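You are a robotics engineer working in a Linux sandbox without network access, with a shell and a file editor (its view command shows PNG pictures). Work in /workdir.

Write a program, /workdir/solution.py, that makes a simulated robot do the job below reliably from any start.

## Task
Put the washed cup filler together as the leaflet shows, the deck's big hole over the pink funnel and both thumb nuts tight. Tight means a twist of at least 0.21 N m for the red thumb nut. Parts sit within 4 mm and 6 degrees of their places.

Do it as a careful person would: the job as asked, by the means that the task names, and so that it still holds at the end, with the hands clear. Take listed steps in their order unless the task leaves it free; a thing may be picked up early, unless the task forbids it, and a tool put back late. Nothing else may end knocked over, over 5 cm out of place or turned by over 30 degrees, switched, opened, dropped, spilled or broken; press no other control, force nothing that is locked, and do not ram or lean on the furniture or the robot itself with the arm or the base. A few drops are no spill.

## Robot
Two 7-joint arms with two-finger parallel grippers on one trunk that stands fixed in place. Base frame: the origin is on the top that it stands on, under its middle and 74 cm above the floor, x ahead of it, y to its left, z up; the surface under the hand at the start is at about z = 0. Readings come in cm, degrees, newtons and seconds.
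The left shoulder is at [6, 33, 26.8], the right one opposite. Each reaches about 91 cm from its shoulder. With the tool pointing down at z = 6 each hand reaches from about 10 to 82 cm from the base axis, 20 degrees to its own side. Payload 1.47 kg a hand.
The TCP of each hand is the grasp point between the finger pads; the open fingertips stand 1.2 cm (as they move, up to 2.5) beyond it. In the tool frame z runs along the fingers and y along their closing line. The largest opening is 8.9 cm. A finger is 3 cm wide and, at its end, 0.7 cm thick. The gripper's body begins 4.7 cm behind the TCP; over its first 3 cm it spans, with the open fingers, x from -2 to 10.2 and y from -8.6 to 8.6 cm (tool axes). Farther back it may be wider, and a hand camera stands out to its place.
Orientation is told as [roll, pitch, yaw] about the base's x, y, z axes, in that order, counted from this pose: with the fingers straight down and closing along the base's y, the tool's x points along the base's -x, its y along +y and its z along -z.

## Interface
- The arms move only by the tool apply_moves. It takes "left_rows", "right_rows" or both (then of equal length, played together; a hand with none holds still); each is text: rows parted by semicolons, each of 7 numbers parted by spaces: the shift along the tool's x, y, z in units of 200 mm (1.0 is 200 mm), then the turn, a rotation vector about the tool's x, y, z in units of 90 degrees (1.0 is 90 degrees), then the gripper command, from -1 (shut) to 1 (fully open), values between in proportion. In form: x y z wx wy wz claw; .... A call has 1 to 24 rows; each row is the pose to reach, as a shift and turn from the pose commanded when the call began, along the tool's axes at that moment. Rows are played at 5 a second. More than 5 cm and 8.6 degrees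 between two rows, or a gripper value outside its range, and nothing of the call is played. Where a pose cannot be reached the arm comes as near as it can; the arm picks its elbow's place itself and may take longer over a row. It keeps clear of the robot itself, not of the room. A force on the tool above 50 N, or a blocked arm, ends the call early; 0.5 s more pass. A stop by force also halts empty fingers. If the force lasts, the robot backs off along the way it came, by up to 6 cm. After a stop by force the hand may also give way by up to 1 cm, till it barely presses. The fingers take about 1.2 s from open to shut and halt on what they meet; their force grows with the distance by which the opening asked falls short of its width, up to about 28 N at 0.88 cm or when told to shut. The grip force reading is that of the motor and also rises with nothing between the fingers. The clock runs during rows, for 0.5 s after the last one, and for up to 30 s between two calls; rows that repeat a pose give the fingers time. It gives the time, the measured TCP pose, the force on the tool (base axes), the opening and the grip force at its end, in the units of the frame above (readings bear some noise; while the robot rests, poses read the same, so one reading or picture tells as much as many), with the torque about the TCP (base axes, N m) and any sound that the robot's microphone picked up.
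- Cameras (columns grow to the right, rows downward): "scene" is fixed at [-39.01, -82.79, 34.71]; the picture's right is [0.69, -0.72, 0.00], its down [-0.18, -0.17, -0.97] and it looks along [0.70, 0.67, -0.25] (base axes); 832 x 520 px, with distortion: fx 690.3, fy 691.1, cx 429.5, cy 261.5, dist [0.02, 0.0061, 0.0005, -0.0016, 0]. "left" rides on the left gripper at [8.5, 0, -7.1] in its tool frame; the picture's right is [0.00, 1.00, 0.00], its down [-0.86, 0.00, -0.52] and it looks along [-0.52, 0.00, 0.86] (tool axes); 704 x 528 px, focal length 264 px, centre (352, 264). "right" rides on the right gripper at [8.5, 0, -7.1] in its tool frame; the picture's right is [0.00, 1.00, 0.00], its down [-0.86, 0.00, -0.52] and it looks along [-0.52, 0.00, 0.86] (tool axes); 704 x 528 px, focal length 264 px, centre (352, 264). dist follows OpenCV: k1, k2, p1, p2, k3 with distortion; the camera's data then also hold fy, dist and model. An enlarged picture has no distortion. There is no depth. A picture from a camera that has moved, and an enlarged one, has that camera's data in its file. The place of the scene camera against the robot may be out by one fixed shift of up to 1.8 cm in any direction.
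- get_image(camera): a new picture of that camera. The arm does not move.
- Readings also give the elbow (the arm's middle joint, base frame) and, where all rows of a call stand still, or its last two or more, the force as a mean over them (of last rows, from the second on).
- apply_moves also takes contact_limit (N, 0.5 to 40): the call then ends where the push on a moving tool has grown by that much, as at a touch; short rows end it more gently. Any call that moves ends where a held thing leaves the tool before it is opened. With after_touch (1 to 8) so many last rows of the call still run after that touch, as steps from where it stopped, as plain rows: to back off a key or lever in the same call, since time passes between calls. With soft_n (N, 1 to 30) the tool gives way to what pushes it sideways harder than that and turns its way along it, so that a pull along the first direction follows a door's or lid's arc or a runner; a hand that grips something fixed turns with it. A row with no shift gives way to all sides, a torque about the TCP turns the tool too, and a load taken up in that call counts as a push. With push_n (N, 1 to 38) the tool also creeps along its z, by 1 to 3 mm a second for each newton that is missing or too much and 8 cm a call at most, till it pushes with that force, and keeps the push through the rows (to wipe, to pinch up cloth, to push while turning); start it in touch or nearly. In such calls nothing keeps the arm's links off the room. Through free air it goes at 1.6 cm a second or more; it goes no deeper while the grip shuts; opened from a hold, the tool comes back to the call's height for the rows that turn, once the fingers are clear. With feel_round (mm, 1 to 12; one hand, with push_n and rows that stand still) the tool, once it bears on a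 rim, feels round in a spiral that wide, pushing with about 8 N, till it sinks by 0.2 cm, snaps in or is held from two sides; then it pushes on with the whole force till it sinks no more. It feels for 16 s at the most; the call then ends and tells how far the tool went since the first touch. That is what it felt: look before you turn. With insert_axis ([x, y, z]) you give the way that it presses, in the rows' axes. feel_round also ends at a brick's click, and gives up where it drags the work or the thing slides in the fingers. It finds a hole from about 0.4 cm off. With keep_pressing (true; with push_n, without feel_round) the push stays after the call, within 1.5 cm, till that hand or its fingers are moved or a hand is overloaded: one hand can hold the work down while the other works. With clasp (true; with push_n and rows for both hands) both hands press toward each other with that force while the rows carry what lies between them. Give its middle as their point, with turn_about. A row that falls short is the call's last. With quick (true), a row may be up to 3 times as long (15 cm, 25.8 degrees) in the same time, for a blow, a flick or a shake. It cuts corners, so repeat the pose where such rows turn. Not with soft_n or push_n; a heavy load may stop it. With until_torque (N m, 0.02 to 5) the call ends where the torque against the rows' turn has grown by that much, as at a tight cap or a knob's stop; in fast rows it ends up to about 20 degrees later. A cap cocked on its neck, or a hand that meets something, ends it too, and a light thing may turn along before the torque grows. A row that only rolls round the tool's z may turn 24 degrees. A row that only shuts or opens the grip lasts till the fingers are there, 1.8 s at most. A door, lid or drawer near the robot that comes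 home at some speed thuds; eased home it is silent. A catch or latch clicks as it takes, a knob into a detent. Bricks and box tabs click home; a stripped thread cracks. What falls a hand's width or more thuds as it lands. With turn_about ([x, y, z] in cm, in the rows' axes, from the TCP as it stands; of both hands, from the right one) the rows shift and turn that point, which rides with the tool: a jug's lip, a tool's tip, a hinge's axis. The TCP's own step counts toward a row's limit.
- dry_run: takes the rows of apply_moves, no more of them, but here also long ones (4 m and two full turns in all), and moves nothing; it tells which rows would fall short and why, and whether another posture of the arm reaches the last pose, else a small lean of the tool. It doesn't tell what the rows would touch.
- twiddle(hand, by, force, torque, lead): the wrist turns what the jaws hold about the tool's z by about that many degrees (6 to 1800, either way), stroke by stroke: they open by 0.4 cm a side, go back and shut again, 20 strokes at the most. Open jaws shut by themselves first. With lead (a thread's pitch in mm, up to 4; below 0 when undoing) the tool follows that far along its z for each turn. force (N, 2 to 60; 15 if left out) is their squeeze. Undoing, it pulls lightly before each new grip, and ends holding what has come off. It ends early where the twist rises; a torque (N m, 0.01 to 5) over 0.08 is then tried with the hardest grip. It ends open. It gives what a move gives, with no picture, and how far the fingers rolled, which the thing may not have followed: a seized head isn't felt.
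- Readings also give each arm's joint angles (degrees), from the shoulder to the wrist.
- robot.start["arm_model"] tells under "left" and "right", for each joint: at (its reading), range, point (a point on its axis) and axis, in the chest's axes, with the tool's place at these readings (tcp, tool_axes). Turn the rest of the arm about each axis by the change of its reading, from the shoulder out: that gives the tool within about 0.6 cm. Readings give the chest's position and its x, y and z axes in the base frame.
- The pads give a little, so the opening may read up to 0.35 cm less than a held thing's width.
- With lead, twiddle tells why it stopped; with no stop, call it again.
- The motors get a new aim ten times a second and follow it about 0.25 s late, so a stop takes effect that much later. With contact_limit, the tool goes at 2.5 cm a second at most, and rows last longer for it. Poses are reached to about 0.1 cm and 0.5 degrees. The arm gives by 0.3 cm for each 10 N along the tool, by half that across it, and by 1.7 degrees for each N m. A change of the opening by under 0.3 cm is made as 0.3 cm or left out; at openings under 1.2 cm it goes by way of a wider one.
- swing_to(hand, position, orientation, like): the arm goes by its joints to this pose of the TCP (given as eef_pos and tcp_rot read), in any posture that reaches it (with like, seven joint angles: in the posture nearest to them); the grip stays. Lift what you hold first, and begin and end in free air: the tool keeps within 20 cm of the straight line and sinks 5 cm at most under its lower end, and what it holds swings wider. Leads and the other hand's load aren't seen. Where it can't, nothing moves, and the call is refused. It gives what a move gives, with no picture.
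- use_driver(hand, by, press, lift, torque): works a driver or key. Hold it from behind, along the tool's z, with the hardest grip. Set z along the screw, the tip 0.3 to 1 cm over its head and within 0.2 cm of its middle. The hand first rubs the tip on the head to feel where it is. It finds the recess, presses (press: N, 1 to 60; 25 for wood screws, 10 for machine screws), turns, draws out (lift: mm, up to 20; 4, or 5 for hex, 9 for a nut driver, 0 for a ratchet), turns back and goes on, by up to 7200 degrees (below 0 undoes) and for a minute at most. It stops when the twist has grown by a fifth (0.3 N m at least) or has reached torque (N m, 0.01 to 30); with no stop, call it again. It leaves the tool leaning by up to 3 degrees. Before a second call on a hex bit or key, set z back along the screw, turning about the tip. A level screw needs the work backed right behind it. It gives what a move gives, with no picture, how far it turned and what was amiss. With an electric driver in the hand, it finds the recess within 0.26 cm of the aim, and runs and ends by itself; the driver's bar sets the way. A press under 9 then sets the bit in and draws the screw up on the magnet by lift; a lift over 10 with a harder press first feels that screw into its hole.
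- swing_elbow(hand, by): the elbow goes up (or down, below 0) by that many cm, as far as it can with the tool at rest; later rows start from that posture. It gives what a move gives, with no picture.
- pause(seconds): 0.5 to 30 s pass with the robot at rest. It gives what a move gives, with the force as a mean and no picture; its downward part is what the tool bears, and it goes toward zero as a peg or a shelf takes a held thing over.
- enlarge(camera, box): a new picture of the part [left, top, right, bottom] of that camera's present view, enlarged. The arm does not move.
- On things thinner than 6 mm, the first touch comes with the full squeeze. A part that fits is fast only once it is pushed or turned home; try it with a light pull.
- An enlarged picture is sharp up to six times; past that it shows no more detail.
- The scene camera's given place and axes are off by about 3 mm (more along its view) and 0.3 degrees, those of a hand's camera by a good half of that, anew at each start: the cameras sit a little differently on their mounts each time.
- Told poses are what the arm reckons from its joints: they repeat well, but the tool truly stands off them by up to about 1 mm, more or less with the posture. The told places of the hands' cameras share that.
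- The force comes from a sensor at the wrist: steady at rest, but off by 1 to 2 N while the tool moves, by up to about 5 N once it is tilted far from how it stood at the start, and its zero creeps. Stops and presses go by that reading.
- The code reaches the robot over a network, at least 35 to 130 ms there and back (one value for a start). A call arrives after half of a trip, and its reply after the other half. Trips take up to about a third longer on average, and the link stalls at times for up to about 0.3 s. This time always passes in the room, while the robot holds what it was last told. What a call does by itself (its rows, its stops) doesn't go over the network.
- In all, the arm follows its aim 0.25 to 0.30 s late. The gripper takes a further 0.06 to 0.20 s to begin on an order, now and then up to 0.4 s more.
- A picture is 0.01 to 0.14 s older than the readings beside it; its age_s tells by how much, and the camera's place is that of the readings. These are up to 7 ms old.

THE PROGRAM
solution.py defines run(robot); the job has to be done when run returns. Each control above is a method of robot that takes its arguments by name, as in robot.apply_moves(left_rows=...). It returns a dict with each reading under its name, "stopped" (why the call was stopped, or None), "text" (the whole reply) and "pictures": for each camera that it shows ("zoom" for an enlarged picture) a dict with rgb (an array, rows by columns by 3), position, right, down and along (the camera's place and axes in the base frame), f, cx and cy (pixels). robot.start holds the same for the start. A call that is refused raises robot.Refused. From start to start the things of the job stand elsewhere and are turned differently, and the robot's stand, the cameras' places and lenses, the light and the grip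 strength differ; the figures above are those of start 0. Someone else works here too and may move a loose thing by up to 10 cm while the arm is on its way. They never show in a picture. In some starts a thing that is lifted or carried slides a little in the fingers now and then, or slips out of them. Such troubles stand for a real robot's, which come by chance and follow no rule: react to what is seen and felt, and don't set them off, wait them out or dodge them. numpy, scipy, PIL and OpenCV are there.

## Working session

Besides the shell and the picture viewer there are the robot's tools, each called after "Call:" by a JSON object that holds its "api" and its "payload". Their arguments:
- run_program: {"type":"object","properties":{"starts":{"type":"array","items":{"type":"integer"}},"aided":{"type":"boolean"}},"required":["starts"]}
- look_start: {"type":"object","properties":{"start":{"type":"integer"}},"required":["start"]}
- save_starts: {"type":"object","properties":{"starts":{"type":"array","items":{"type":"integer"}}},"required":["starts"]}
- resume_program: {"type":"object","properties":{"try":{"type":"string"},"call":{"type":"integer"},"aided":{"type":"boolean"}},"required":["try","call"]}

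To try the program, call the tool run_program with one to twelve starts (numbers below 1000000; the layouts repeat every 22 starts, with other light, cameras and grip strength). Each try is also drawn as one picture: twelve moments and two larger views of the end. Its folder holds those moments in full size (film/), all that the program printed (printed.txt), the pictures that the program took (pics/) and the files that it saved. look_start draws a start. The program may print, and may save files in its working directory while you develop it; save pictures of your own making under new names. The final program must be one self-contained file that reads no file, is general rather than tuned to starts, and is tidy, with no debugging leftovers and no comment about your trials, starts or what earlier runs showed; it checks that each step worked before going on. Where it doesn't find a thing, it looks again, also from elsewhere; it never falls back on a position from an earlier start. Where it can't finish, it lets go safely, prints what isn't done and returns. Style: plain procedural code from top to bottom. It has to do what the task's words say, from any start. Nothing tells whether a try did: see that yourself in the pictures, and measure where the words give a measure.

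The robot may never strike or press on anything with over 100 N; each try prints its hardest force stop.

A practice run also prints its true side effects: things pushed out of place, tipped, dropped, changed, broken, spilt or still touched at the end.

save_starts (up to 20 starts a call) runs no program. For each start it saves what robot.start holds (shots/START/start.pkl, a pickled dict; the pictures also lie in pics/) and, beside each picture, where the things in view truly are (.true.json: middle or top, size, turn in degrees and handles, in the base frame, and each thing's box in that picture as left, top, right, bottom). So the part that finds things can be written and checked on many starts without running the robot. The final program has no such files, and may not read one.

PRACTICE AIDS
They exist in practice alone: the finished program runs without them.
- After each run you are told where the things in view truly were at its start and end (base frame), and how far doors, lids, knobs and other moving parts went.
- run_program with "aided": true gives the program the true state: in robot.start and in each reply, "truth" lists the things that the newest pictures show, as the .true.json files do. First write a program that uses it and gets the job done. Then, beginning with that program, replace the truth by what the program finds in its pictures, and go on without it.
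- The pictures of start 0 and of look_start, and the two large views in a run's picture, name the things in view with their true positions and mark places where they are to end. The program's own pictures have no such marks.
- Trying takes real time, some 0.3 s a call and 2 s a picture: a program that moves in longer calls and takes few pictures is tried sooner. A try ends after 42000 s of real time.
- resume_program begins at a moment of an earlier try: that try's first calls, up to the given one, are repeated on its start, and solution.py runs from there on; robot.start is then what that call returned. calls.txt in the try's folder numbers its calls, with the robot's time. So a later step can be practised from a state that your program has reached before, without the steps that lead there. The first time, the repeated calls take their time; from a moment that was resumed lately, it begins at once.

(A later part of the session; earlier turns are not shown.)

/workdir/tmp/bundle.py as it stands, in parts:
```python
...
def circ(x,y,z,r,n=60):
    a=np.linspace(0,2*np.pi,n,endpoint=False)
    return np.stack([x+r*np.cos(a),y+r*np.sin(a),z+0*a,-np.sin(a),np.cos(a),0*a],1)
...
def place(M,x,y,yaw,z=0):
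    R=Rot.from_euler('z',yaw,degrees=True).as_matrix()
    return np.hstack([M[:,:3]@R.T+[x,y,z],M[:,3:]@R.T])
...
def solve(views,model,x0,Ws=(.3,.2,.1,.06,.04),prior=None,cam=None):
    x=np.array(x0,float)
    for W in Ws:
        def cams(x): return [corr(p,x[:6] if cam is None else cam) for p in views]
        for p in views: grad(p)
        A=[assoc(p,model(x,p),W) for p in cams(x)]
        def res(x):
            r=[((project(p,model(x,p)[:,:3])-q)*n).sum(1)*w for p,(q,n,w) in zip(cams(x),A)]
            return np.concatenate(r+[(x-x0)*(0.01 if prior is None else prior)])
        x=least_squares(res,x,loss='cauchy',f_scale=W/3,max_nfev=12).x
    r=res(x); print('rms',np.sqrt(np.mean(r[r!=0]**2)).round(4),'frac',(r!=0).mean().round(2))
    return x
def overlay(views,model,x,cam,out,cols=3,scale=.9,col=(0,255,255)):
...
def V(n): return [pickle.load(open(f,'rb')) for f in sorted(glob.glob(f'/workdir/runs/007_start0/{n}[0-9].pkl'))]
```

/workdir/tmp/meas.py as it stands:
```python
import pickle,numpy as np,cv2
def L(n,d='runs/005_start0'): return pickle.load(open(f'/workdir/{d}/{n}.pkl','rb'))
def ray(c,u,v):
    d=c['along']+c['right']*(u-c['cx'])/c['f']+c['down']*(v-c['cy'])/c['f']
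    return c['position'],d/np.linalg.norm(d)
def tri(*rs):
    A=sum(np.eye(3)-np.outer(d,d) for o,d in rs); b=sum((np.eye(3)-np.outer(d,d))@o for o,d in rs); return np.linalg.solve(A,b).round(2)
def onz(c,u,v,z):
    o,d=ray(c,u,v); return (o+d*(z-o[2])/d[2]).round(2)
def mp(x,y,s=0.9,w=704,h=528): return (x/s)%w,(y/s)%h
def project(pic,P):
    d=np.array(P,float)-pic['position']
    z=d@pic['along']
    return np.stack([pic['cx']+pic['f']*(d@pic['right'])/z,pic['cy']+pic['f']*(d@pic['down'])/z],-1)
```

View /workdir/tmp/m2.png

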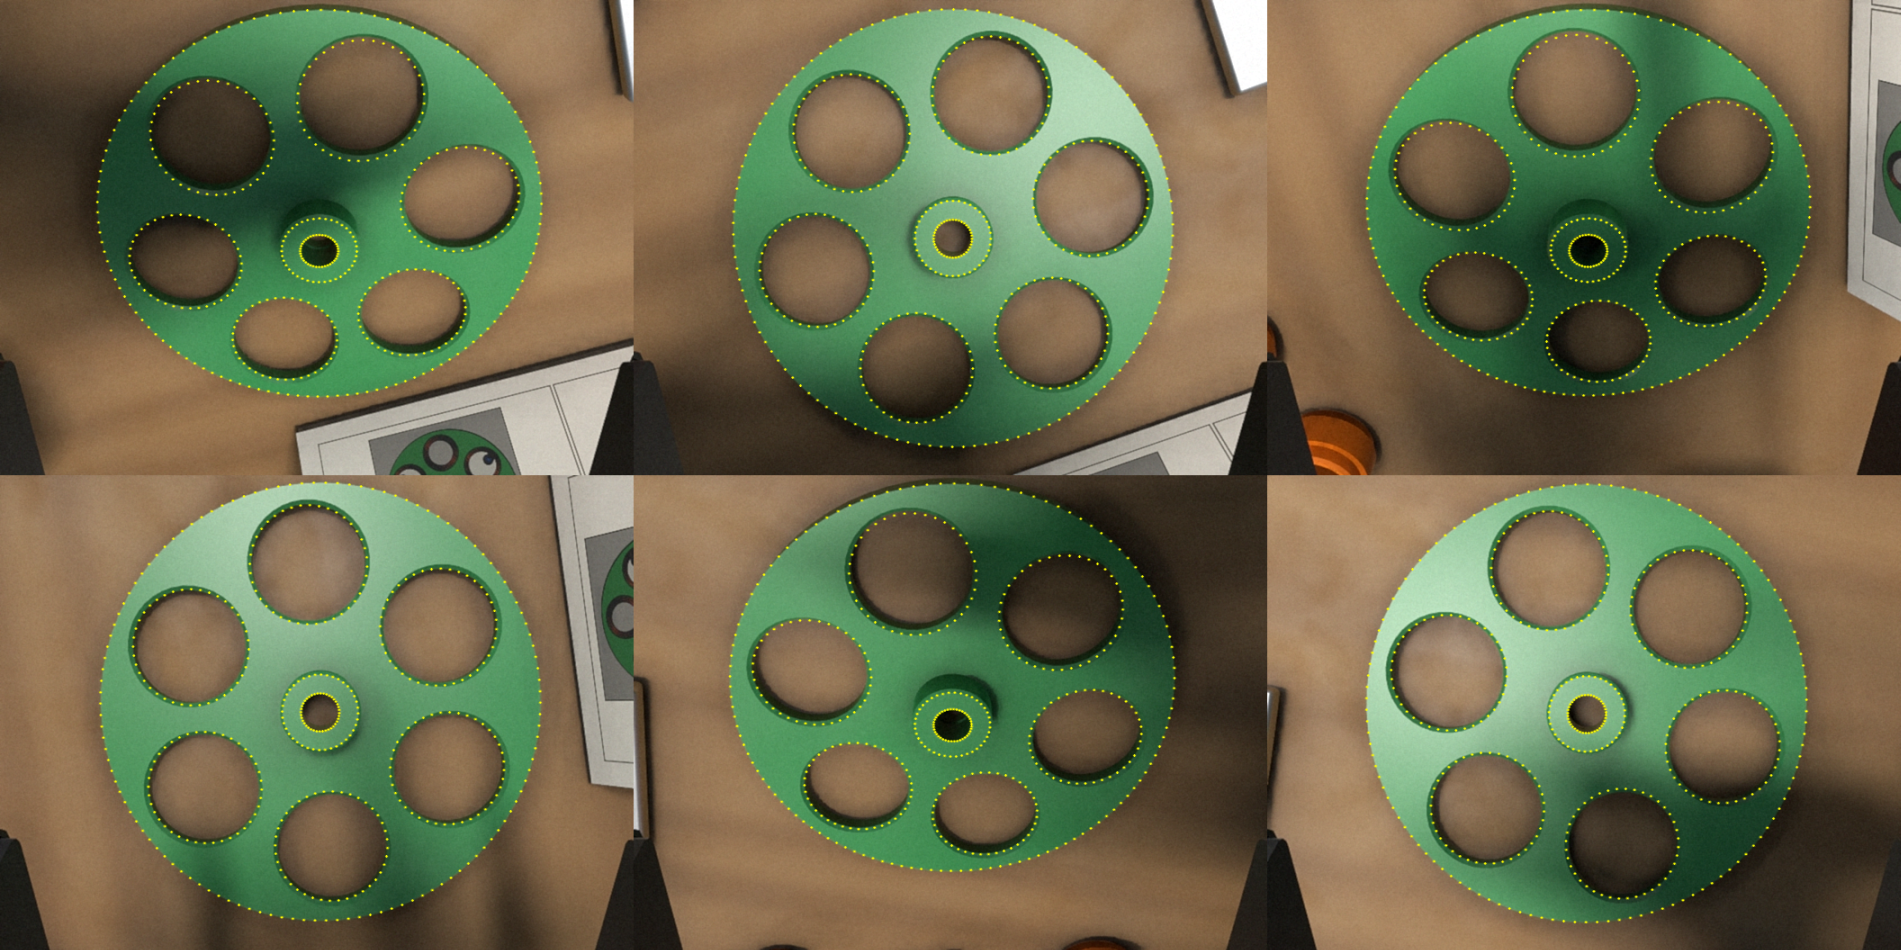

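```bash
cd /workdir; mkdir -p src; cat > src/20_edges.py <<'EOF'
# ---------------------------------------------------------------- edges of a shape, as a camera sees them

def inside(shape, points, slack=0.012):
    """Which points (in the shape's own frame) lie within its material."""
    x, y, z = points[..., 0], points[..., 1], points[..., 2]
    filled = np.zeros(x.shape, bool)
    for cx, cy, profile in shape['solids']:
        radius = np.interp(z, profile[:, 1], profile[:, 0], left=0, right=0)
        filled |= np.hypot(x - cx, y - cy) < radius - slack
    for corners, low, high in shape['slabs']:
        within = (z > low) & (z < high)
        for a, b in zip(corners, np.roll(corners, -1, 0)):
            within &= (b[0] - a[0]) * (y - a[1]) - (b[1] - a[1]) * (x - a[0]) > slack
        filled |= within
    for cx, cy, profile in shape['holes']:
        radius = np.interp(z, profile[:, 1], profile[:, 0], left=-1, right=-1)
        filled &= np.hypot(x - cx, y - cy) > radius + slack
    return filled


def segment(a, b, spacing):
    """Points along a straight edge, each with the edge's direction."""
    a, b = np.array(a, float), np.array(b, float)
    length = np.linalg.norm(b - a)
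    count = max(3, int(length / spacing))
    share = ((np.arange(count) + 0.5) / count)[:, None]
    return np.hstack([a + (b - a) * share, np.tile((b - a) / length, (count, 1))])


def circle(cx, cy, z, radius, spacing):
    """Points round a level circle, each with the edge's direction."""
    angle = np.linspace(0, 2 * np.pi, max(24, int(2 * np.pi * radius / spacing)), endpoint=False)
    cos, sin = np.cos(angle), np.sin(angle)
    return np.stack([cx + radius * cos, cy + radius * sin, z + 0 * cos, -sin, cos, 0 * cos], 1)


def all_edges(shape, eye):
    """Every rim of the shape, and the flanks of its round pieces as seen from the eye."""
    spacing = shape['spacing']
    edges = []
    for cx, cy, profile in shape['solids'] + shape['holes']:
        edges += [circle(cx, cy, z, radius, spacing) for radius, z in profile]
    for cx, cy, profile in shape['solids']:
        away = math.hypot(eye[0] - cx, eye[1] - cy)
        toward = math.atan2(eye[1] - cy, eye[0] - cx)
        for (r0, z0), (r1, z1) in zip(profile[:-1], profile[1:]):
            if z1 - z0 < 1.0:
                continue
            at_eye = r0 + (r1 - r0) * (eye[2] - z0) / (z1 - z0)
            if abs(at_eye) < 0.9 * away:
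                for side in (-1, 1):
                    a = toward + side * math.acos(at_eye / away)
                    edges.append(segment([cx + r0 * math.cos(a), cy + r0 * math.sin(a), z0],
                                         [cx + r1 * math.cos(a), cy + r1 * math.sin(a), z1], spacing))
    for corners, low, high in shape['slabs']:
        for a, b in zip(corners, np.roll(corners, -1, 0)):
            edges += [segment([*a, z], [*b, z], spacing) for z in (low, high)]
    return np.vstack(edges)


def hidden(shape, points, eye):
    """Which points the shape hides from the eye (both in the shape's frame)."""
    toward = eye - points
    toward /= np.linalg.norm(toward, axis=1)[:, None]
    steps = np.concatenate([[0.04, 0.08, 0.15, 0.25, 0.4], np.arange(0.6, shape['span'], 0.4)])
    return inside(shape, points[:, None] + toward[:, None] * steps[:, None]).any(1)
EOF
cat > tmp/geo.py <<'EOF'
import sys,math; sys.path.insert(0,'/workdir/tmp')
from bundle import *
exec(open('/workdir/src/20_edges.py').read())
np.set_printoptions(precision=3,suppress=True,linewidth=200)
def lathe(x,y,*pr):
    p=np.array(pr,float); p[:,1]+=np.arange(len(p))*1e-6; return (x,y,p)
def shape(solids=(),holes=(),slabs=(),spacing=.3,span=5): return dict(solids=list(solids),holes=list(holes),slabs=list(slabs),spacing=spacing,span=span)
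import builtins
def fitgeo(views,build,par,pose0,cam,free=None,Ws=(.15,.1,.06,.04,.03),out=None,fitcam=False,cols=3,pw=0.05):
    names=[k for k in par if free is None or k in free]
    x0=np.array(list(cam)+list(pose0)+[par[k] for k in names],float)
    # freeze sampling counts via the initial shape
    global circle,segment
    c0,s0=circle,segment
    cache={}
    def model(x,p,fresh=False):
        global circle,segment
        d=dict(par); d.update(zip(names,x[9:]))
        sh=build(d); R=Rot.from_euler('z',x[8],degrees=True).as_matrix()
        key=id(p['rgb'])
        if key not in cache:
            eye=R.T@(p['position']-[x[6],x[7],0]); counts=[]
            def c1(*a): r=c0(*a); counts.append(len(r)); return r
            def s1(*a): r=s0(*a); counts.append(len(r)); return r
            circle,segment=c1,s1; M=all_edges(sh,eye); circle,segment=c0,s0
            cache[key]=(eye,counts,~hidden(sh,M[:,:3],eye),sh)
        eye,counts,vis,sh0=cache[key]; it=iter(counts)
        def c2(cx,cy,z,r,sp): return circ(cx,cy,z,r,next(it))
        def s2(a,b,sp): return s0(a,b,np.linalg.norm(np.array(a)-b)/(next(it)+.5))
        circle,segment=c2,s2
        try: M=all_edges(sh,eye)
        finally: circle,segment=c0,s0
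        return place(M[vis],x[6],x[7],x[8])
    prior=np.array([0.01 if fitcam else 100]*6+[.01]*3+[pw]*len(names))
    x=x0.copy()
    for W in Ws:
        cache.clear()
        x=solve(views,model,x,Ws=(W,),prior=prior)
    print('cam',x[:6],'pose',x[6:9]); print({k:round(float(v),3) for k,v in zip(names,x[9:])})
    cache.clear()
    if out: overlay(views,model,x,x[:6],out,cols=cols)
    return x
def ring6(R,*pr): return [lathe(R*math.cos(a),R*math.sin(a),*pr) for a in np.radians(np.arange(6)*60)]
def wheel(d):
    return shape([lathe(0,0,(7.9,0),(7.9,d['t']),(d['hr'],d['t']),(d['hr'],d['hz']-d['hc']),(d['hr2'],d['hz']))],
      ring6(d['R'],(d['rb'],d['zb']),(d['r'],d['t']-d['c']),(d['rc'],d['t']))+[lathe(0,0,(d['b'],0),(d['b'],d['hz']))],spacing=.4)
EOF
sed -i "s/print('rms'/0 and print('rms'/; s/    r=res(x); 0 and print/    r=res(x); W<.035 and print/" tmp/bundle.py
python3 - <<'EOF'
import sys; sys.path.insert(0,'/workdir/tmp')
from geo import *
fitgeo(V('cup'),wheel,dict(t=.8,hr=1.5,hz=2.1,hc=.1,hr2=1.4,R=5.2,rb=1.92,zb=0,r=1.92,c=.1,rc=2.03,b=1.03),[43,8.97,12.4],[0,.06,.147,.41,0,-.17],fitcam=True,out='tmp/m1.png',Ws=(.1,.06,.04,.03,.03))
fitgeo(V('cover'),wheel,dict(t=.8,hr=1.4,hz=2.0,hc=.1,hr2=1.3,R=5.2,rb=2.,zb=0,r=2.,c=.15,rc=2.15,b=.66),[41.05,-32.63,24.55],[0,.27,.09,-.08,-.12,.3],fitcam=True,out='tmp/m2.png',Ws=(.1,.06,.04,.03,.03))
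EOF
```

```text
rms 0.0239 frac 0.95
rms 0.0237 frac 0.95
cam [-0.033 -0.063  0.038  0.124  0.049 -0.295] pose [43.006  8.965 12.599]
{'t': 0.824, 'hr': 1.506, 'hz': 2.143, 'hc': 0.093, 'hr2': 1.399, 'R': 5.203, 'rb': 1.982, 'zb': 0.078, 'r': 1.971, 'c': 0.126, 'rc': 2.067, 'b': 1.03}
rms 0.0189 frac 0.96
rms 0.0187 frac 0.96
cam [ 0.002  0.262  0.083 -0.091 -0.107  0.298] pose [ 41.051 -32.63   24.627]
{'t': 0.796, 'hr': 1.4, 'hz': 2.003, 'hc': 0.126, 'hr2': 1.3, 'R': 5.199, 'rb': 2.029, 'zb': 0.117, 'r': 2.02, 'c': 0.159, 'rc': 2.157, 'b': 0.661}
```

```bash
cd /workdir; python3 - <<'EOF'
import sys; sys.path.insert(0,'/workdir/tmp')
from geo import *
a=V('cup'); b=V('deck')
ims=[]
for p,(u,v) in [(a[0],(352,264)),(a[1],(352,264)),(b[0],(352,264)),(b[1],(352,264))]:
    ims.append(cv2.resize(p['rgb'][60:400,250:590,::-1],None,fx=2,fy=2,interpolation=cv2.INTER_CUBIC))
cv2.imwrite('tmp/m1.png',np.vstack([np.hstack(ims[:2]),np.hstack(ims[2:])]))
EOF
cd runs/007_start0; python3 - <<'EOF'
import sys; sys.path.insert(0,'/workdir/tmp')
from geo import *
ims=[]
for n,k in [('funnel',1),('funnel',3),('hopper',1),('hopper',3),('leg',0),('leg',3),('tipa',0),('tipb',0),('ring',0),('frame',0),('frame',3),('nut',0)]:
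    im=V(n)[k]['rgb'][...,::-1]; ims.append(cv2.copyMakeBorder(im,0,528-im.shape[0],0,704-im.shape[1],0))
cv2.imwrite('/workdir/tmp/m2.png',cv2.resize(np.vstack([np.hstack(ims[i:i+3]) for i in range(0,12,3)]),None,fx=.8,fy=.8,interpolation=cv2.INTER_AREA))
EOF
```

```text
(no output)
```

View /workdir/tmp/m2.png

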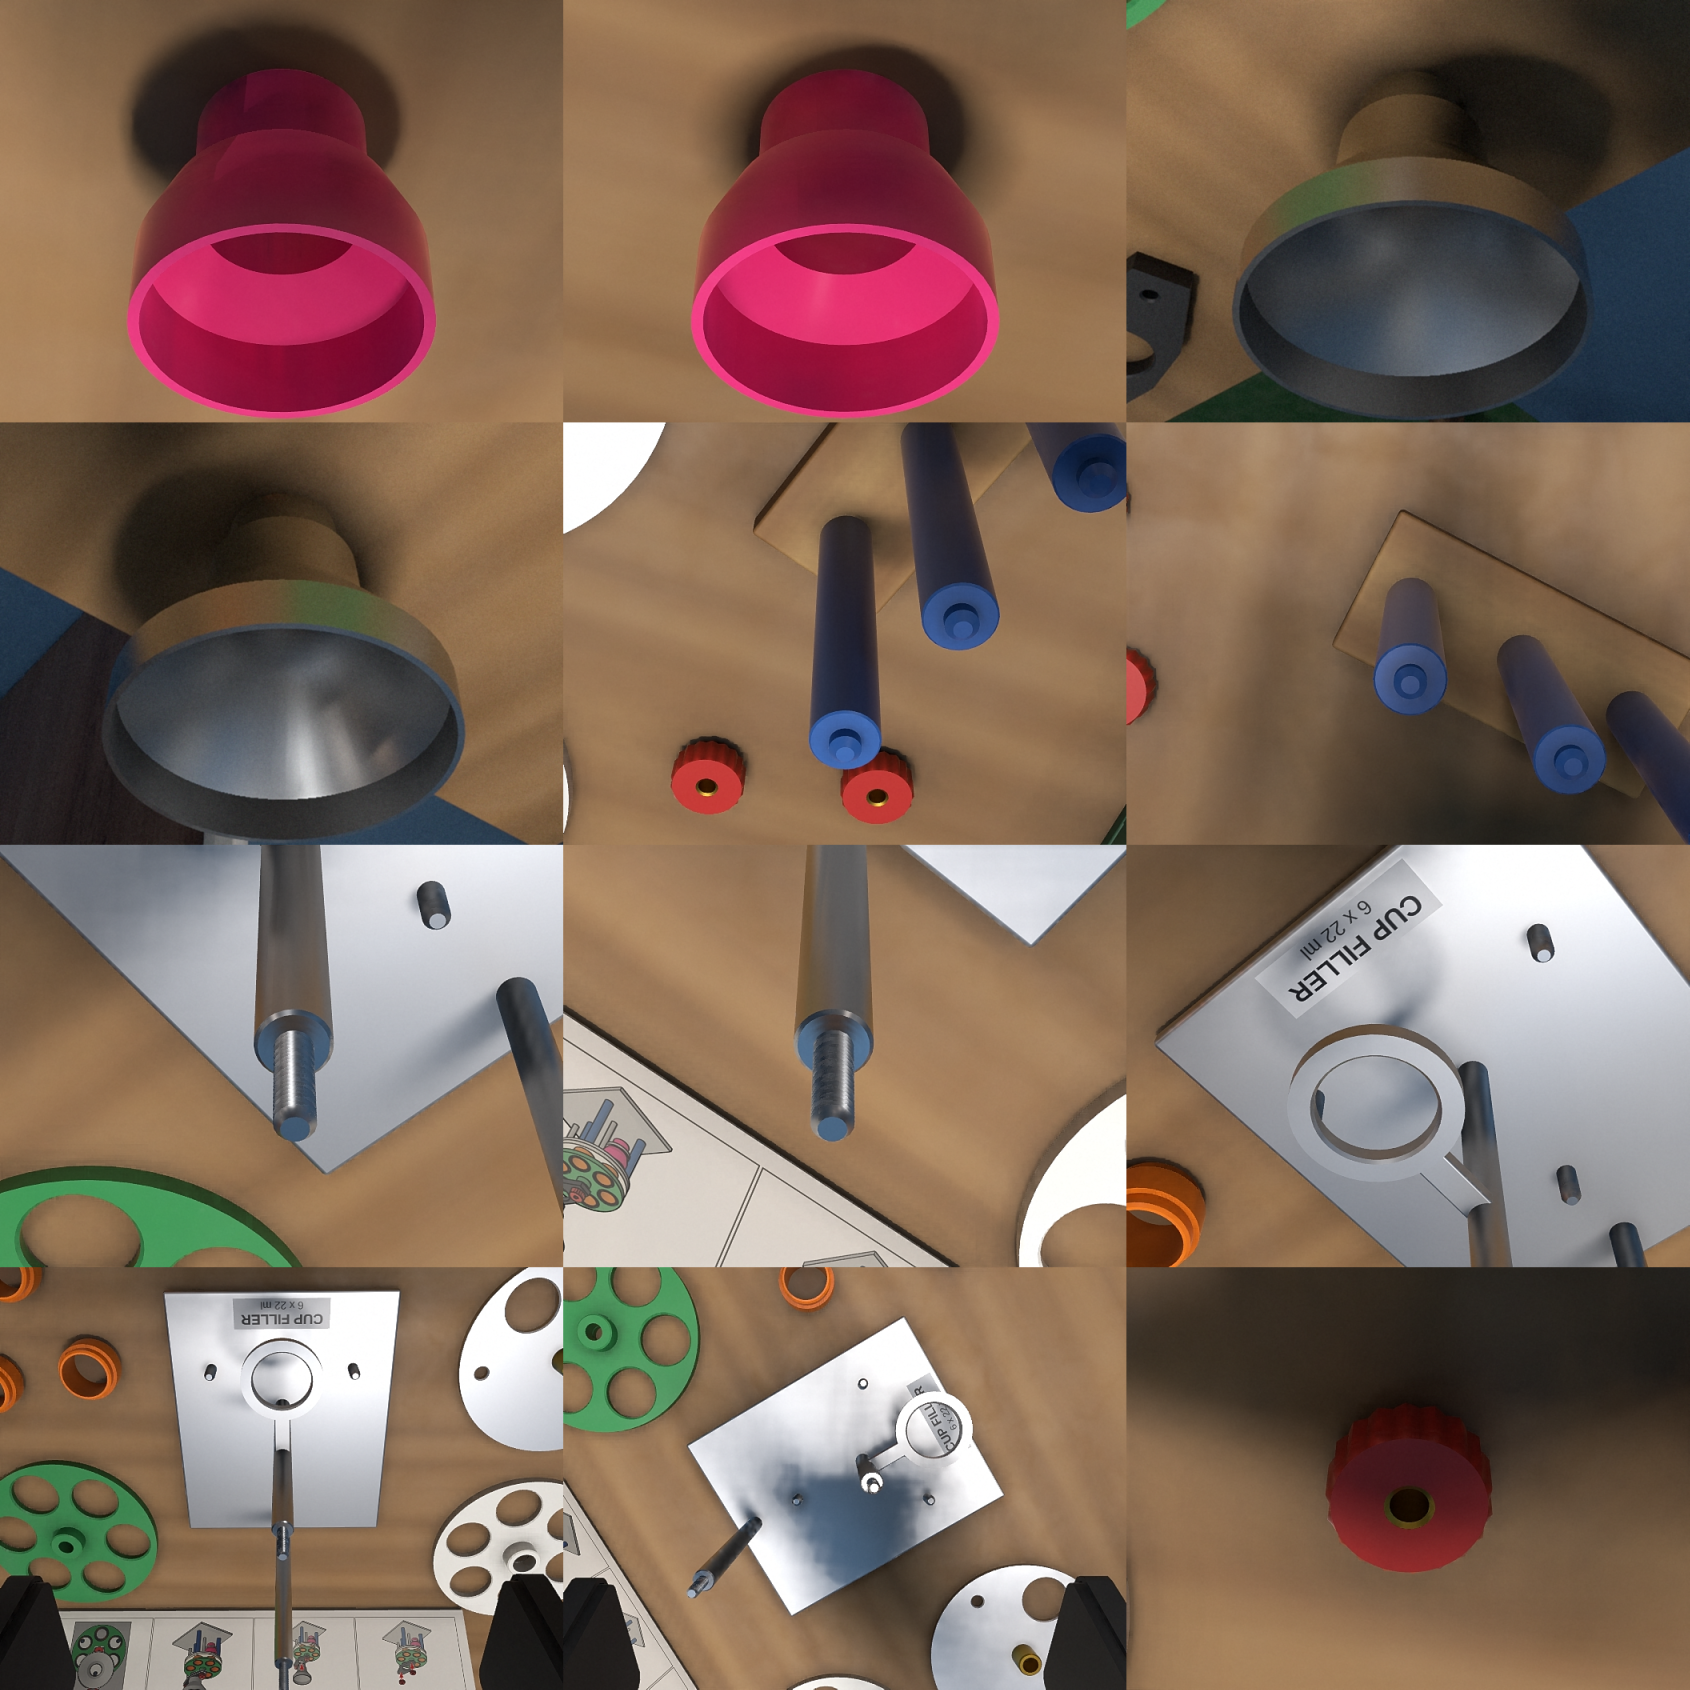

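```bash
cd /workdir; cat > tmp/geo2.py <<'EOF'
import sys; sys.path.insert(0,'/workdir/tmp')
from geo import *
CL=[-0.033,-0.063,0.038,0.124,0.049,-0.295]; CR=[0.002,0.262,0.083,-0.091,-0.107,0.298]
def frame(d):
    rod=lambda x: lathe(x,0,(d['rr'],d['t']),(d['rr'],d['sh']-.06),(d['rr']-.06,d['sh']),(d['sr'],d['sh']),(d['sr'],d['top']-d['tc']),(d['tr'],d['top']))
    pins=[lathe(d['P']*math.cos(a),d['P']*math.sin(a),(d['pr'],d['t']),(d['pr'],d['pz']-d['pc']),(d['pt'],d['pz'])) for a in np.radians([0,120,240])]
    return shape([rod(0),rod(d['D']),lathe(-d['Q'],0,(d['ro'],d['rz0']),(d['ro'],d['rz']))]+pins,
       [lathe(-d['Q'],0,(d['ri'],d['rz0']),(d['ri'],d['rz']-.12),(d['rc'],d['rz']))],
       [(np.array([[d['x0'],-d['w']],[d['x1'],-d['w']],[d['x1'],d['w']],[d['x0'],d['w']]]),0,d['t'])],spacing=.4,span=25)
def deck(d):
    return shape([lathe(0,0,(7.9,0),(7.9,d['t']),(d['hr'],d['t']),(d['hr'],d['hz']-d['hc']),(d['hr2'],d['hz']))],
      [lathe(-d['R'],0,(d['r'],0),(d['r'],d['t']-.08),(d['rc'],d['t'])),lathe(0,0,(d['b'],0),(d['b'],d['hz']))]+
      [lathe(d['P']*math.cos(a),d['P']*math.sin(a),(d['pr'],0),(d['pr'],d['t']-.1),(d['pc'],d['t'])) for a in np.radians([0,120,240])],spacing=.4)
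def funnel(d): return shape([lathe(0,0,(d['r0'],0),(d['r0'],d['z1']),(d['r1'],d['z1']),(d['r2'],d['z2']),(d['r2'],d['h']))],[lathe(0,0,(d['i0'],0),(d['i0'],d['y1']),(d['i2'],d['y2']),(d['i2'],d['h']))],spacing=.2,span=9)
def hopper(d): return shape([lathe(0,0,(d['r0'],0),(d['r0'],d['z0']),(d['r1'],d['z0']),(d['r1'],d['z1']),(d['r2'],d['z2']),(d['r2'],d['h']))],[lathe(0,0,(d['i0'],0),(d['i0'],d['y1']),(d['i2'],d['y2']),(d['i2'],d['h']))],spacing=.3,span=15)
def tube(d): return shape([lathe(0,0,(d['s']-.1,0),(d['s'],.1),(d['s'],d['z0']),(d['r'],d['z0']),(d['r'],d['z1']),(d['s'],d['z1']),(d['s'],d['h']-d['c']),(d['s2'],d['h']))],[lathe(0,0,(d['i'],0),(d['i'],d['h']))],spacing=.2,span=6)
def nut(d): return shape([lathe(0,0,(d['r0'],0),(d['r'],d['h']))],[lathe(0,0,(d['i'],0),(d['i'],d['h']-d['c']),(d['ic'],d['h']))],spacing=.15,span=4)
def leg(d): return shape([lathe(0,0,(d['r'],d['z0']),(d['r'],d['sh']-.05),(d['r']-.05,d['sh']),(d['s'],d['sh']),(d['s'],d['h']-d['c']),(d['s2'],d['h']))],spacing=.2,span=15)
def bridge(d):
    a,b,c,e=d['a'],d['b'],d['c'],d['e']
    return shape([],[lathe(0,0,(d['r'],0),(d['r'],d['t']-.15),(d['rc'],d['t']))]+[lathe(s*d['D'],0,(d['p'],0),(d['p'],d['t']-.12),(d['pc'],d['t'])) for s in(-1,1)],
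      [(np.array([[a,-b],[a,b],[c,e],[-c,e],[-a,b],[-a,-b],[-c,-e],[c,-e]]),0,d['t'])],spacing=.3)
EOF
python3 - <<'EOF'
import sys; sys.path.insert(0,'/workdir/tmp')
from geo2 import *
x=fitgeo(V('frame')+V('tipa')+V('tipb')+V('ring'),frame,dict(rr=.6,t=.8,sh=17.4,sr=.3,top=19.7,tc=.2,tr=.18,P=6.2,pr=.4,pz=2.7,pc=.3,pt=.25,D=10.4,Q=5.2,ro=2.57,rz0=8.5,rz=9.1,ri=1.8,rc=1.91,x0=-8.5,x1=12.3,w=8.5),[27.5,-13,0],CL,fitcam=True,out='tmp/m1.png',Ws=(.2,.15,.1,.06,.04,.03),cols=4)
x=fitgeo(V('deck'),deck,dict(t=.6,hr=.97,hz=2.6,hc=.1,hr2=.87,R=5.2,r=1.9,rc=1.98,b=.645,P=6.2,pr=.5,pc=.6),[24.3,8.5,40],x[:6],out='tmp/m2.png',cols=2)
EOF
```

```text
Traceback (most recent call last):
  File "<stdin>", line 3, in <module>
  File "/workdir/tmp/geo.py", line 38, in fitgeo
    x=solve(views,model,x,Ws=(W,),prior=prior)
  File "/workdir/tmp/bundle.py", line 45, in solve
    x=least_squares(res,x,loss='cauchy',f_scale=W/3,max_nfev=12).x
      ~~~~~~~~~~~~~^^^^^^^^^^^^^^^^^^^^^^^^^^^^^^^^^^^^^^^^^^^^^
  File "/workdir/tmp/bundle.py", line 43, in res
    r=[((project(p,model(x,p)[:,:3])-q)*n).sum(1)*w for p,(q,n,w) in zip(cams(x),A)]
                   ~~~~~^^^^^
  File "/workdir/tmp/geo.py", line 33, in model
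    return place(M[vis],x[6],x[7],x[8])
                 ~^^^^^
IndexError: boolean index did not match indexed array along axis 0; size of axis is 972 but size of corresponding boolean axis is 1242
```

View /workdir/tmp/m1.png

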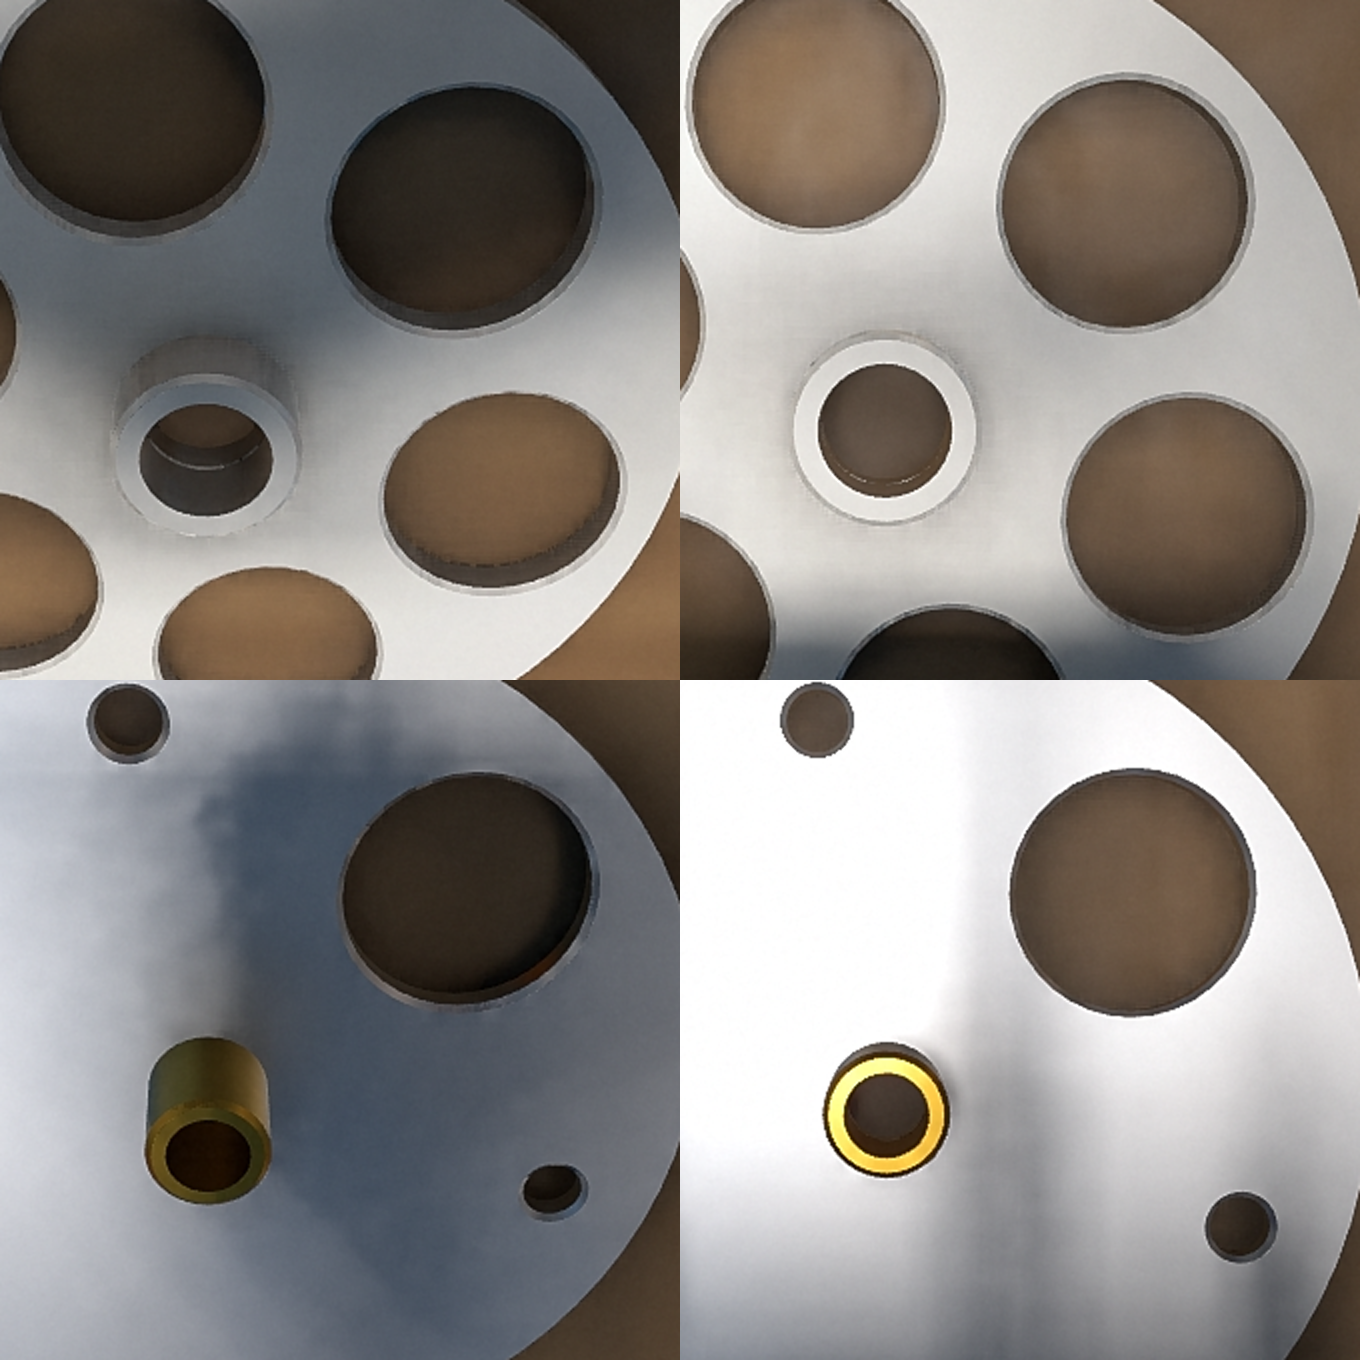

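```bash
cd /workdir; python3 - <<'EOF'
s=open('tmp/bundle.py').read()
s=s.replace("x=least_squares(res,x,loss='cauchy',f_scale=W/3,max_nfev=12).x","""for it in range(4):
            r=res(x); J=np.stack([(res(x+1e-4*e)-r)/1e-4 for e in np.eye(len(x))],1)
            w=1/(1+(r/(W/3))**2); w[-len(x):]=1
            x=x-np.clip(np.linalg.solve(J.T@(J*w[:,None])+np.eye(len(x))*.05,J.T@(w*r)),-.15,.15)""")
open('tmp/bundle.py','w').write(s)
EOF
time python3 - <<'EOF'
import sys; sys.path.insert(0,'/workdir/tmp')
from geo2 import *
x=fitgeo(V('frame')+V('tipa')+V('tipb')+V('ring'),frame,dict(rr=.6,t=.8,sh=17.4,sr=.3,top=19.7,tc=.2,tr=.18,P=6.2,pr=.4,pz=2.7,pc=.3,pt=.25,D=10.4,Q=5.2,ro=2.57,rz0=8.5,rz=9.1,ri=1.8,rc=1.91,x0=-8.5,x1=12.3,w=8.5),[27.5,-13,0],CL,fitcam=True,out='tmp/m1.png',Ws=(.2,.15,.1,.06,.04,.03),cols=4)
x=fitgeo(V('deck'),deck,dict(t=.6,hr=.97,hz=2.6,hc=.1,hr2=.87,R=5.2,r=1.9,rc=1.98,b=.645,P=6.2,pr=.5,pc=.6),[24.3,8.5,40],x[:6],out='tmp/m2.png',cols=2)
im=cv2.imread('tmp/m1.png'); cv2.imwrite('tmp/m1.png',cv2.resize(im,None,fx=.75,fy=.75,interpolation=cv2.INTER_AREA))
EOF
```

```text
Traceback (most recent call last):
  File "<stdin>", line 3, in <module>
  File "/workdir/tmp/geo.py", line 38, in fitgeo
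    x=solve(views,model,x,Ws=(W,),prior=prior)
  File "/workdir/tmp/bundle.py", line 49, in solve
    r=res(x); W<.035 and print('rms',np.sqrt(np.mean(r[r!=0]**2)).round(4),'frac',(r!=0).mean().round(2))
  File "/workdir/tmp/bundle.py", line 43, in res
    r=[((project(p,model(x,p)[:,:3])-q)*n).sum(1)*w for p,(q,n,w) in zip(cams(x),A)]
                   ~~~~~^^^^^
  File "/workdir/tmp/geo.py", line 33, in model
    return place(M[vis],x[6],x[7],x[8])
                 ~^^^^^
IndexError: boolean index did not match indexed array along axis 0; size of axis is 972 but size of corresponding boolean axis is 1242

real	0m3.732s
user	0m4.626s
sys	0m0.088s
```

View /workdir/tmp/m1.png

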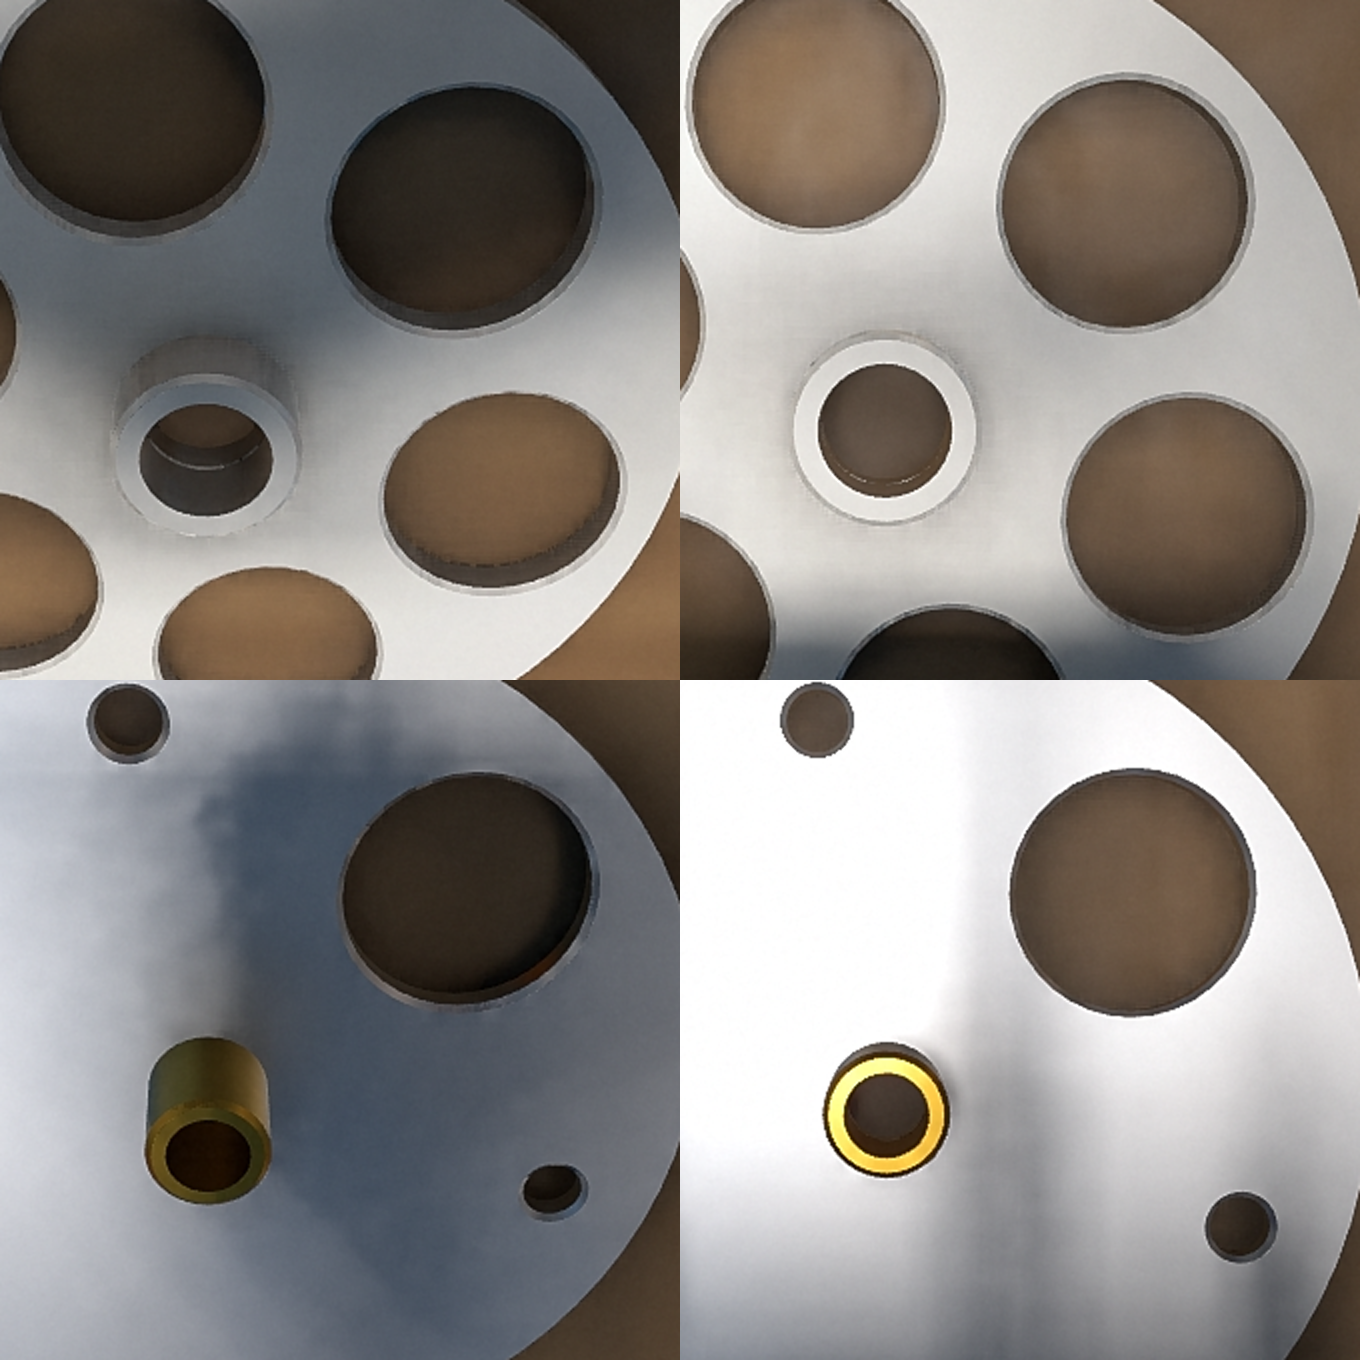

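```bash
cd /workdir; sed -i 's/-.15,.15)/-W\/2,W\/2)/; s/np.eye(len(x))\*.05/np.eye(len(x))*1.0/' tmp/bundle.py
sed -i 's/        x=solve(views,model,x,Ws=(W,),prior=prior)/        x=solve(views,model,x,Ws=(W,),prior=prior); DBG and print(x)/; s/^import builtins/DBG=0/' tmp/geo.py
time python3 - <<'EOF'
import sys; sys.path.insert(0,'/workdir/tmp')
from geo2 import *
import geo; geo.DBG=0
x=fitgeo(V('frame')+V('tipa')+V('tipb')+V('ring'),frame,dict(rr=.6,t=.8,sh=17.4,sr=.3,top=19.7,tc=.2,tr=.18,P=6.2,pr=.4,pz=2.7,pc=.3,pt=.25,D=10.4,Q=5.2,ro=2.57,rz0=8.5,rz=9.1,ri=1.8,rc=1.91,x0=-8.5,x1=12.3,w=8.5),[27.5,-13,0],CL,fitcam=True,out='tmp/m1.png',Ws=(.2,.15,.1,.06,.04,.03),cols=4)
x=fitgeo(V('deck'),deck,dict(t=.6,hr=.97,hz=2.6,hc=.1,hr2=.87,R=5.2,r=1.9,rc=1.98,b=.645,P=6.2,pr=.5,pc=.6),[24.3,8.5,40],x[:6],out='tmp/m2.png',cols=2)
im=cv2.imread('tmp/m1.png'); cv2.imwrite('tmp/m1.png',cv2.resize(im,None,fx=.75,fy=.75,interpolation=cv2.INTER_AREA))
EOF
```

```text
Traceback (most recent call last):
  File "<stdin>", line 4, in <module>
  File "/workdir/tmp/geo.py", line 38, in fitgeo
    x=solve(views,model,x,Ws=(W,),prior=prior); DBG and print(x)
  File "/workdir/tmp/bundle.py", line 46, in solve
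    r=res(x); J=np.stack([(res(x+1e-4*e)-r)/1e-4 for e in np.eye(len(x))],1)
  File "/workdir/tmp/bundle.py", line 43, in res
    r=[((project(p,model(x,p)[:,:3])-q)*n).sum(1)*w for p,(q,n,w) in zip(cams(x),A)]
                   ~~~~~^^^^^
  File "/workdir/tmp/geo.py", line 33, in model
    return place(M[vis],x[6],x[7],x[8])
                 ~^^^^^
IndexError: boolean index did not match indexed array along axis 0; size of axis is 964 but size of corresponding boolean axis is 1230

real	0m4.276s
user	0m5.264s
sys	0m0.080s
```

```bash
cd /workdir; python3 - <<'EOF' 2>&1 | head -20
import sys; sys.path.insert(0,'/workdir/tmp')
from geo2 import *
import geo; geo.DBG=1
x=fitgeo(V('frame')+V('tipa')+V('tipb')+V('ring'),frame,dict(rr=.6,t=.8,sh=17.4,sr=.3,top=19.7,tc=.2,tr=.18,P=6.2,pr=.4,pz=2.7,pc=.3,pt=.25,D=10.4,Q=5.2,ro=2.57,rz0=8.5,rz=9.1,ri=1.8,rc=1.91,x0=-8.5,x1=12.3,w=8.5),[27.5,-13,0],CL,fitcam=True,out='tmp/m1.png',Ws=(.2,.15,.1,.06,.04,.03),cols=4)
EOF
```

```text
[ -0.045   0.058   0.129   0.287   0.041  -0.126  27.583 -13.017   0.11    0.574   0.852  17.379   0.301  19.638   0.217   0.143   6.18    0.363   2.491   0.337   0.248  10.436   5.111   2.551
   8.777   9.17    1.792   1.843  -8.499  12.159   8.435]
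[ -0.037   0.132   0.131   0.427  -0.01    0.034  27.649 -13.043   0.129   0.573   0.898  17.345   0.313  19.616   0.293   0.141   6.168   0.343   2.283   0.37    0.274  10.444   5.111   2.551
   8.943   9.181   1.807   1.815  -8.526  12.035   8.382]
Traceback (most recent call last):
  File "<stdin>", line 4, in <module>
  File "/workdir/tmp/geo.py", line 38, in fitgeo
    x=solve(views,model,x,Ws=(W,),prior=prior); DBG and print(x)
  File "/workdir/tmp/bundle.py", line 46, in solve
    r=res(x); J=np.stack([(res(x+1e-4*e)-r)/1e-4 for e in np.eye(len(x))],1)
  File "/workdir/tmp/bundle.py", line 43, in res
    r=[((project(p,model(x,p)[:,:3])-q)*n).sum(1)*w for p,(q,n,w) in zip(cams(x),A)]
                   ~~~~~^^^^^
  File "/workdir/tmp/geo.py", line 33, in model
    return place(M[vis],x[6],x[7],x[8])
                 ~^^^^^
IndexError: boolean index did not match indexed array along axis 0; size of axis is 964 but size of corresponding boolean axis is 1230
```

```bash
cd /workdir; python3 - <<'EOF' 2>&1 | head -20
import sys; sys.path.insert(0,'/workdir/tmp')
from geo2 import *
import geo
vs=V('frame')+V('tipa')+V('tipb')+V('ring')
par=dict(rr=.6,t=.8,sh=17.4,sr=.3,top=19.7,tc=.2,tr=.18,P=6.2,pr=.38,pz=2.5,pc=.3,pt=.25,D=10.4,Q=5.2,ro=2.57,rz0=8.5,rz=9.1,ri=1.8,rc=1.91,x0=-8.5,x1=12.3,w=8.5)
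x=fitgeo(vs,frame,par,[27.5,-13,0],CL,free=[],fitcam=True,Ws=(.2,.15,.1,.06,.04,.03),cols=4)
x=fitgeo([vs[i] for i in (0,3,6,8,10,11)],frame,par,x[6:9],x[:6],free=[],out='tmp/m1.png',Ws=(.03,),cols=3)
EOF
```

```text
rms 0.0697 frac 0.38
cam [-0.053  0.082 -0.051  0.243 -0.033 -0.098] pose [ 27.657 -13.065   0.204]
{}
rms 0.0625 frac 0.32
cam [-0.053  0.082 -0.051  0.243 -0.033 -0.098] pose [ 27.657 -13.065   0.237]
{}
```

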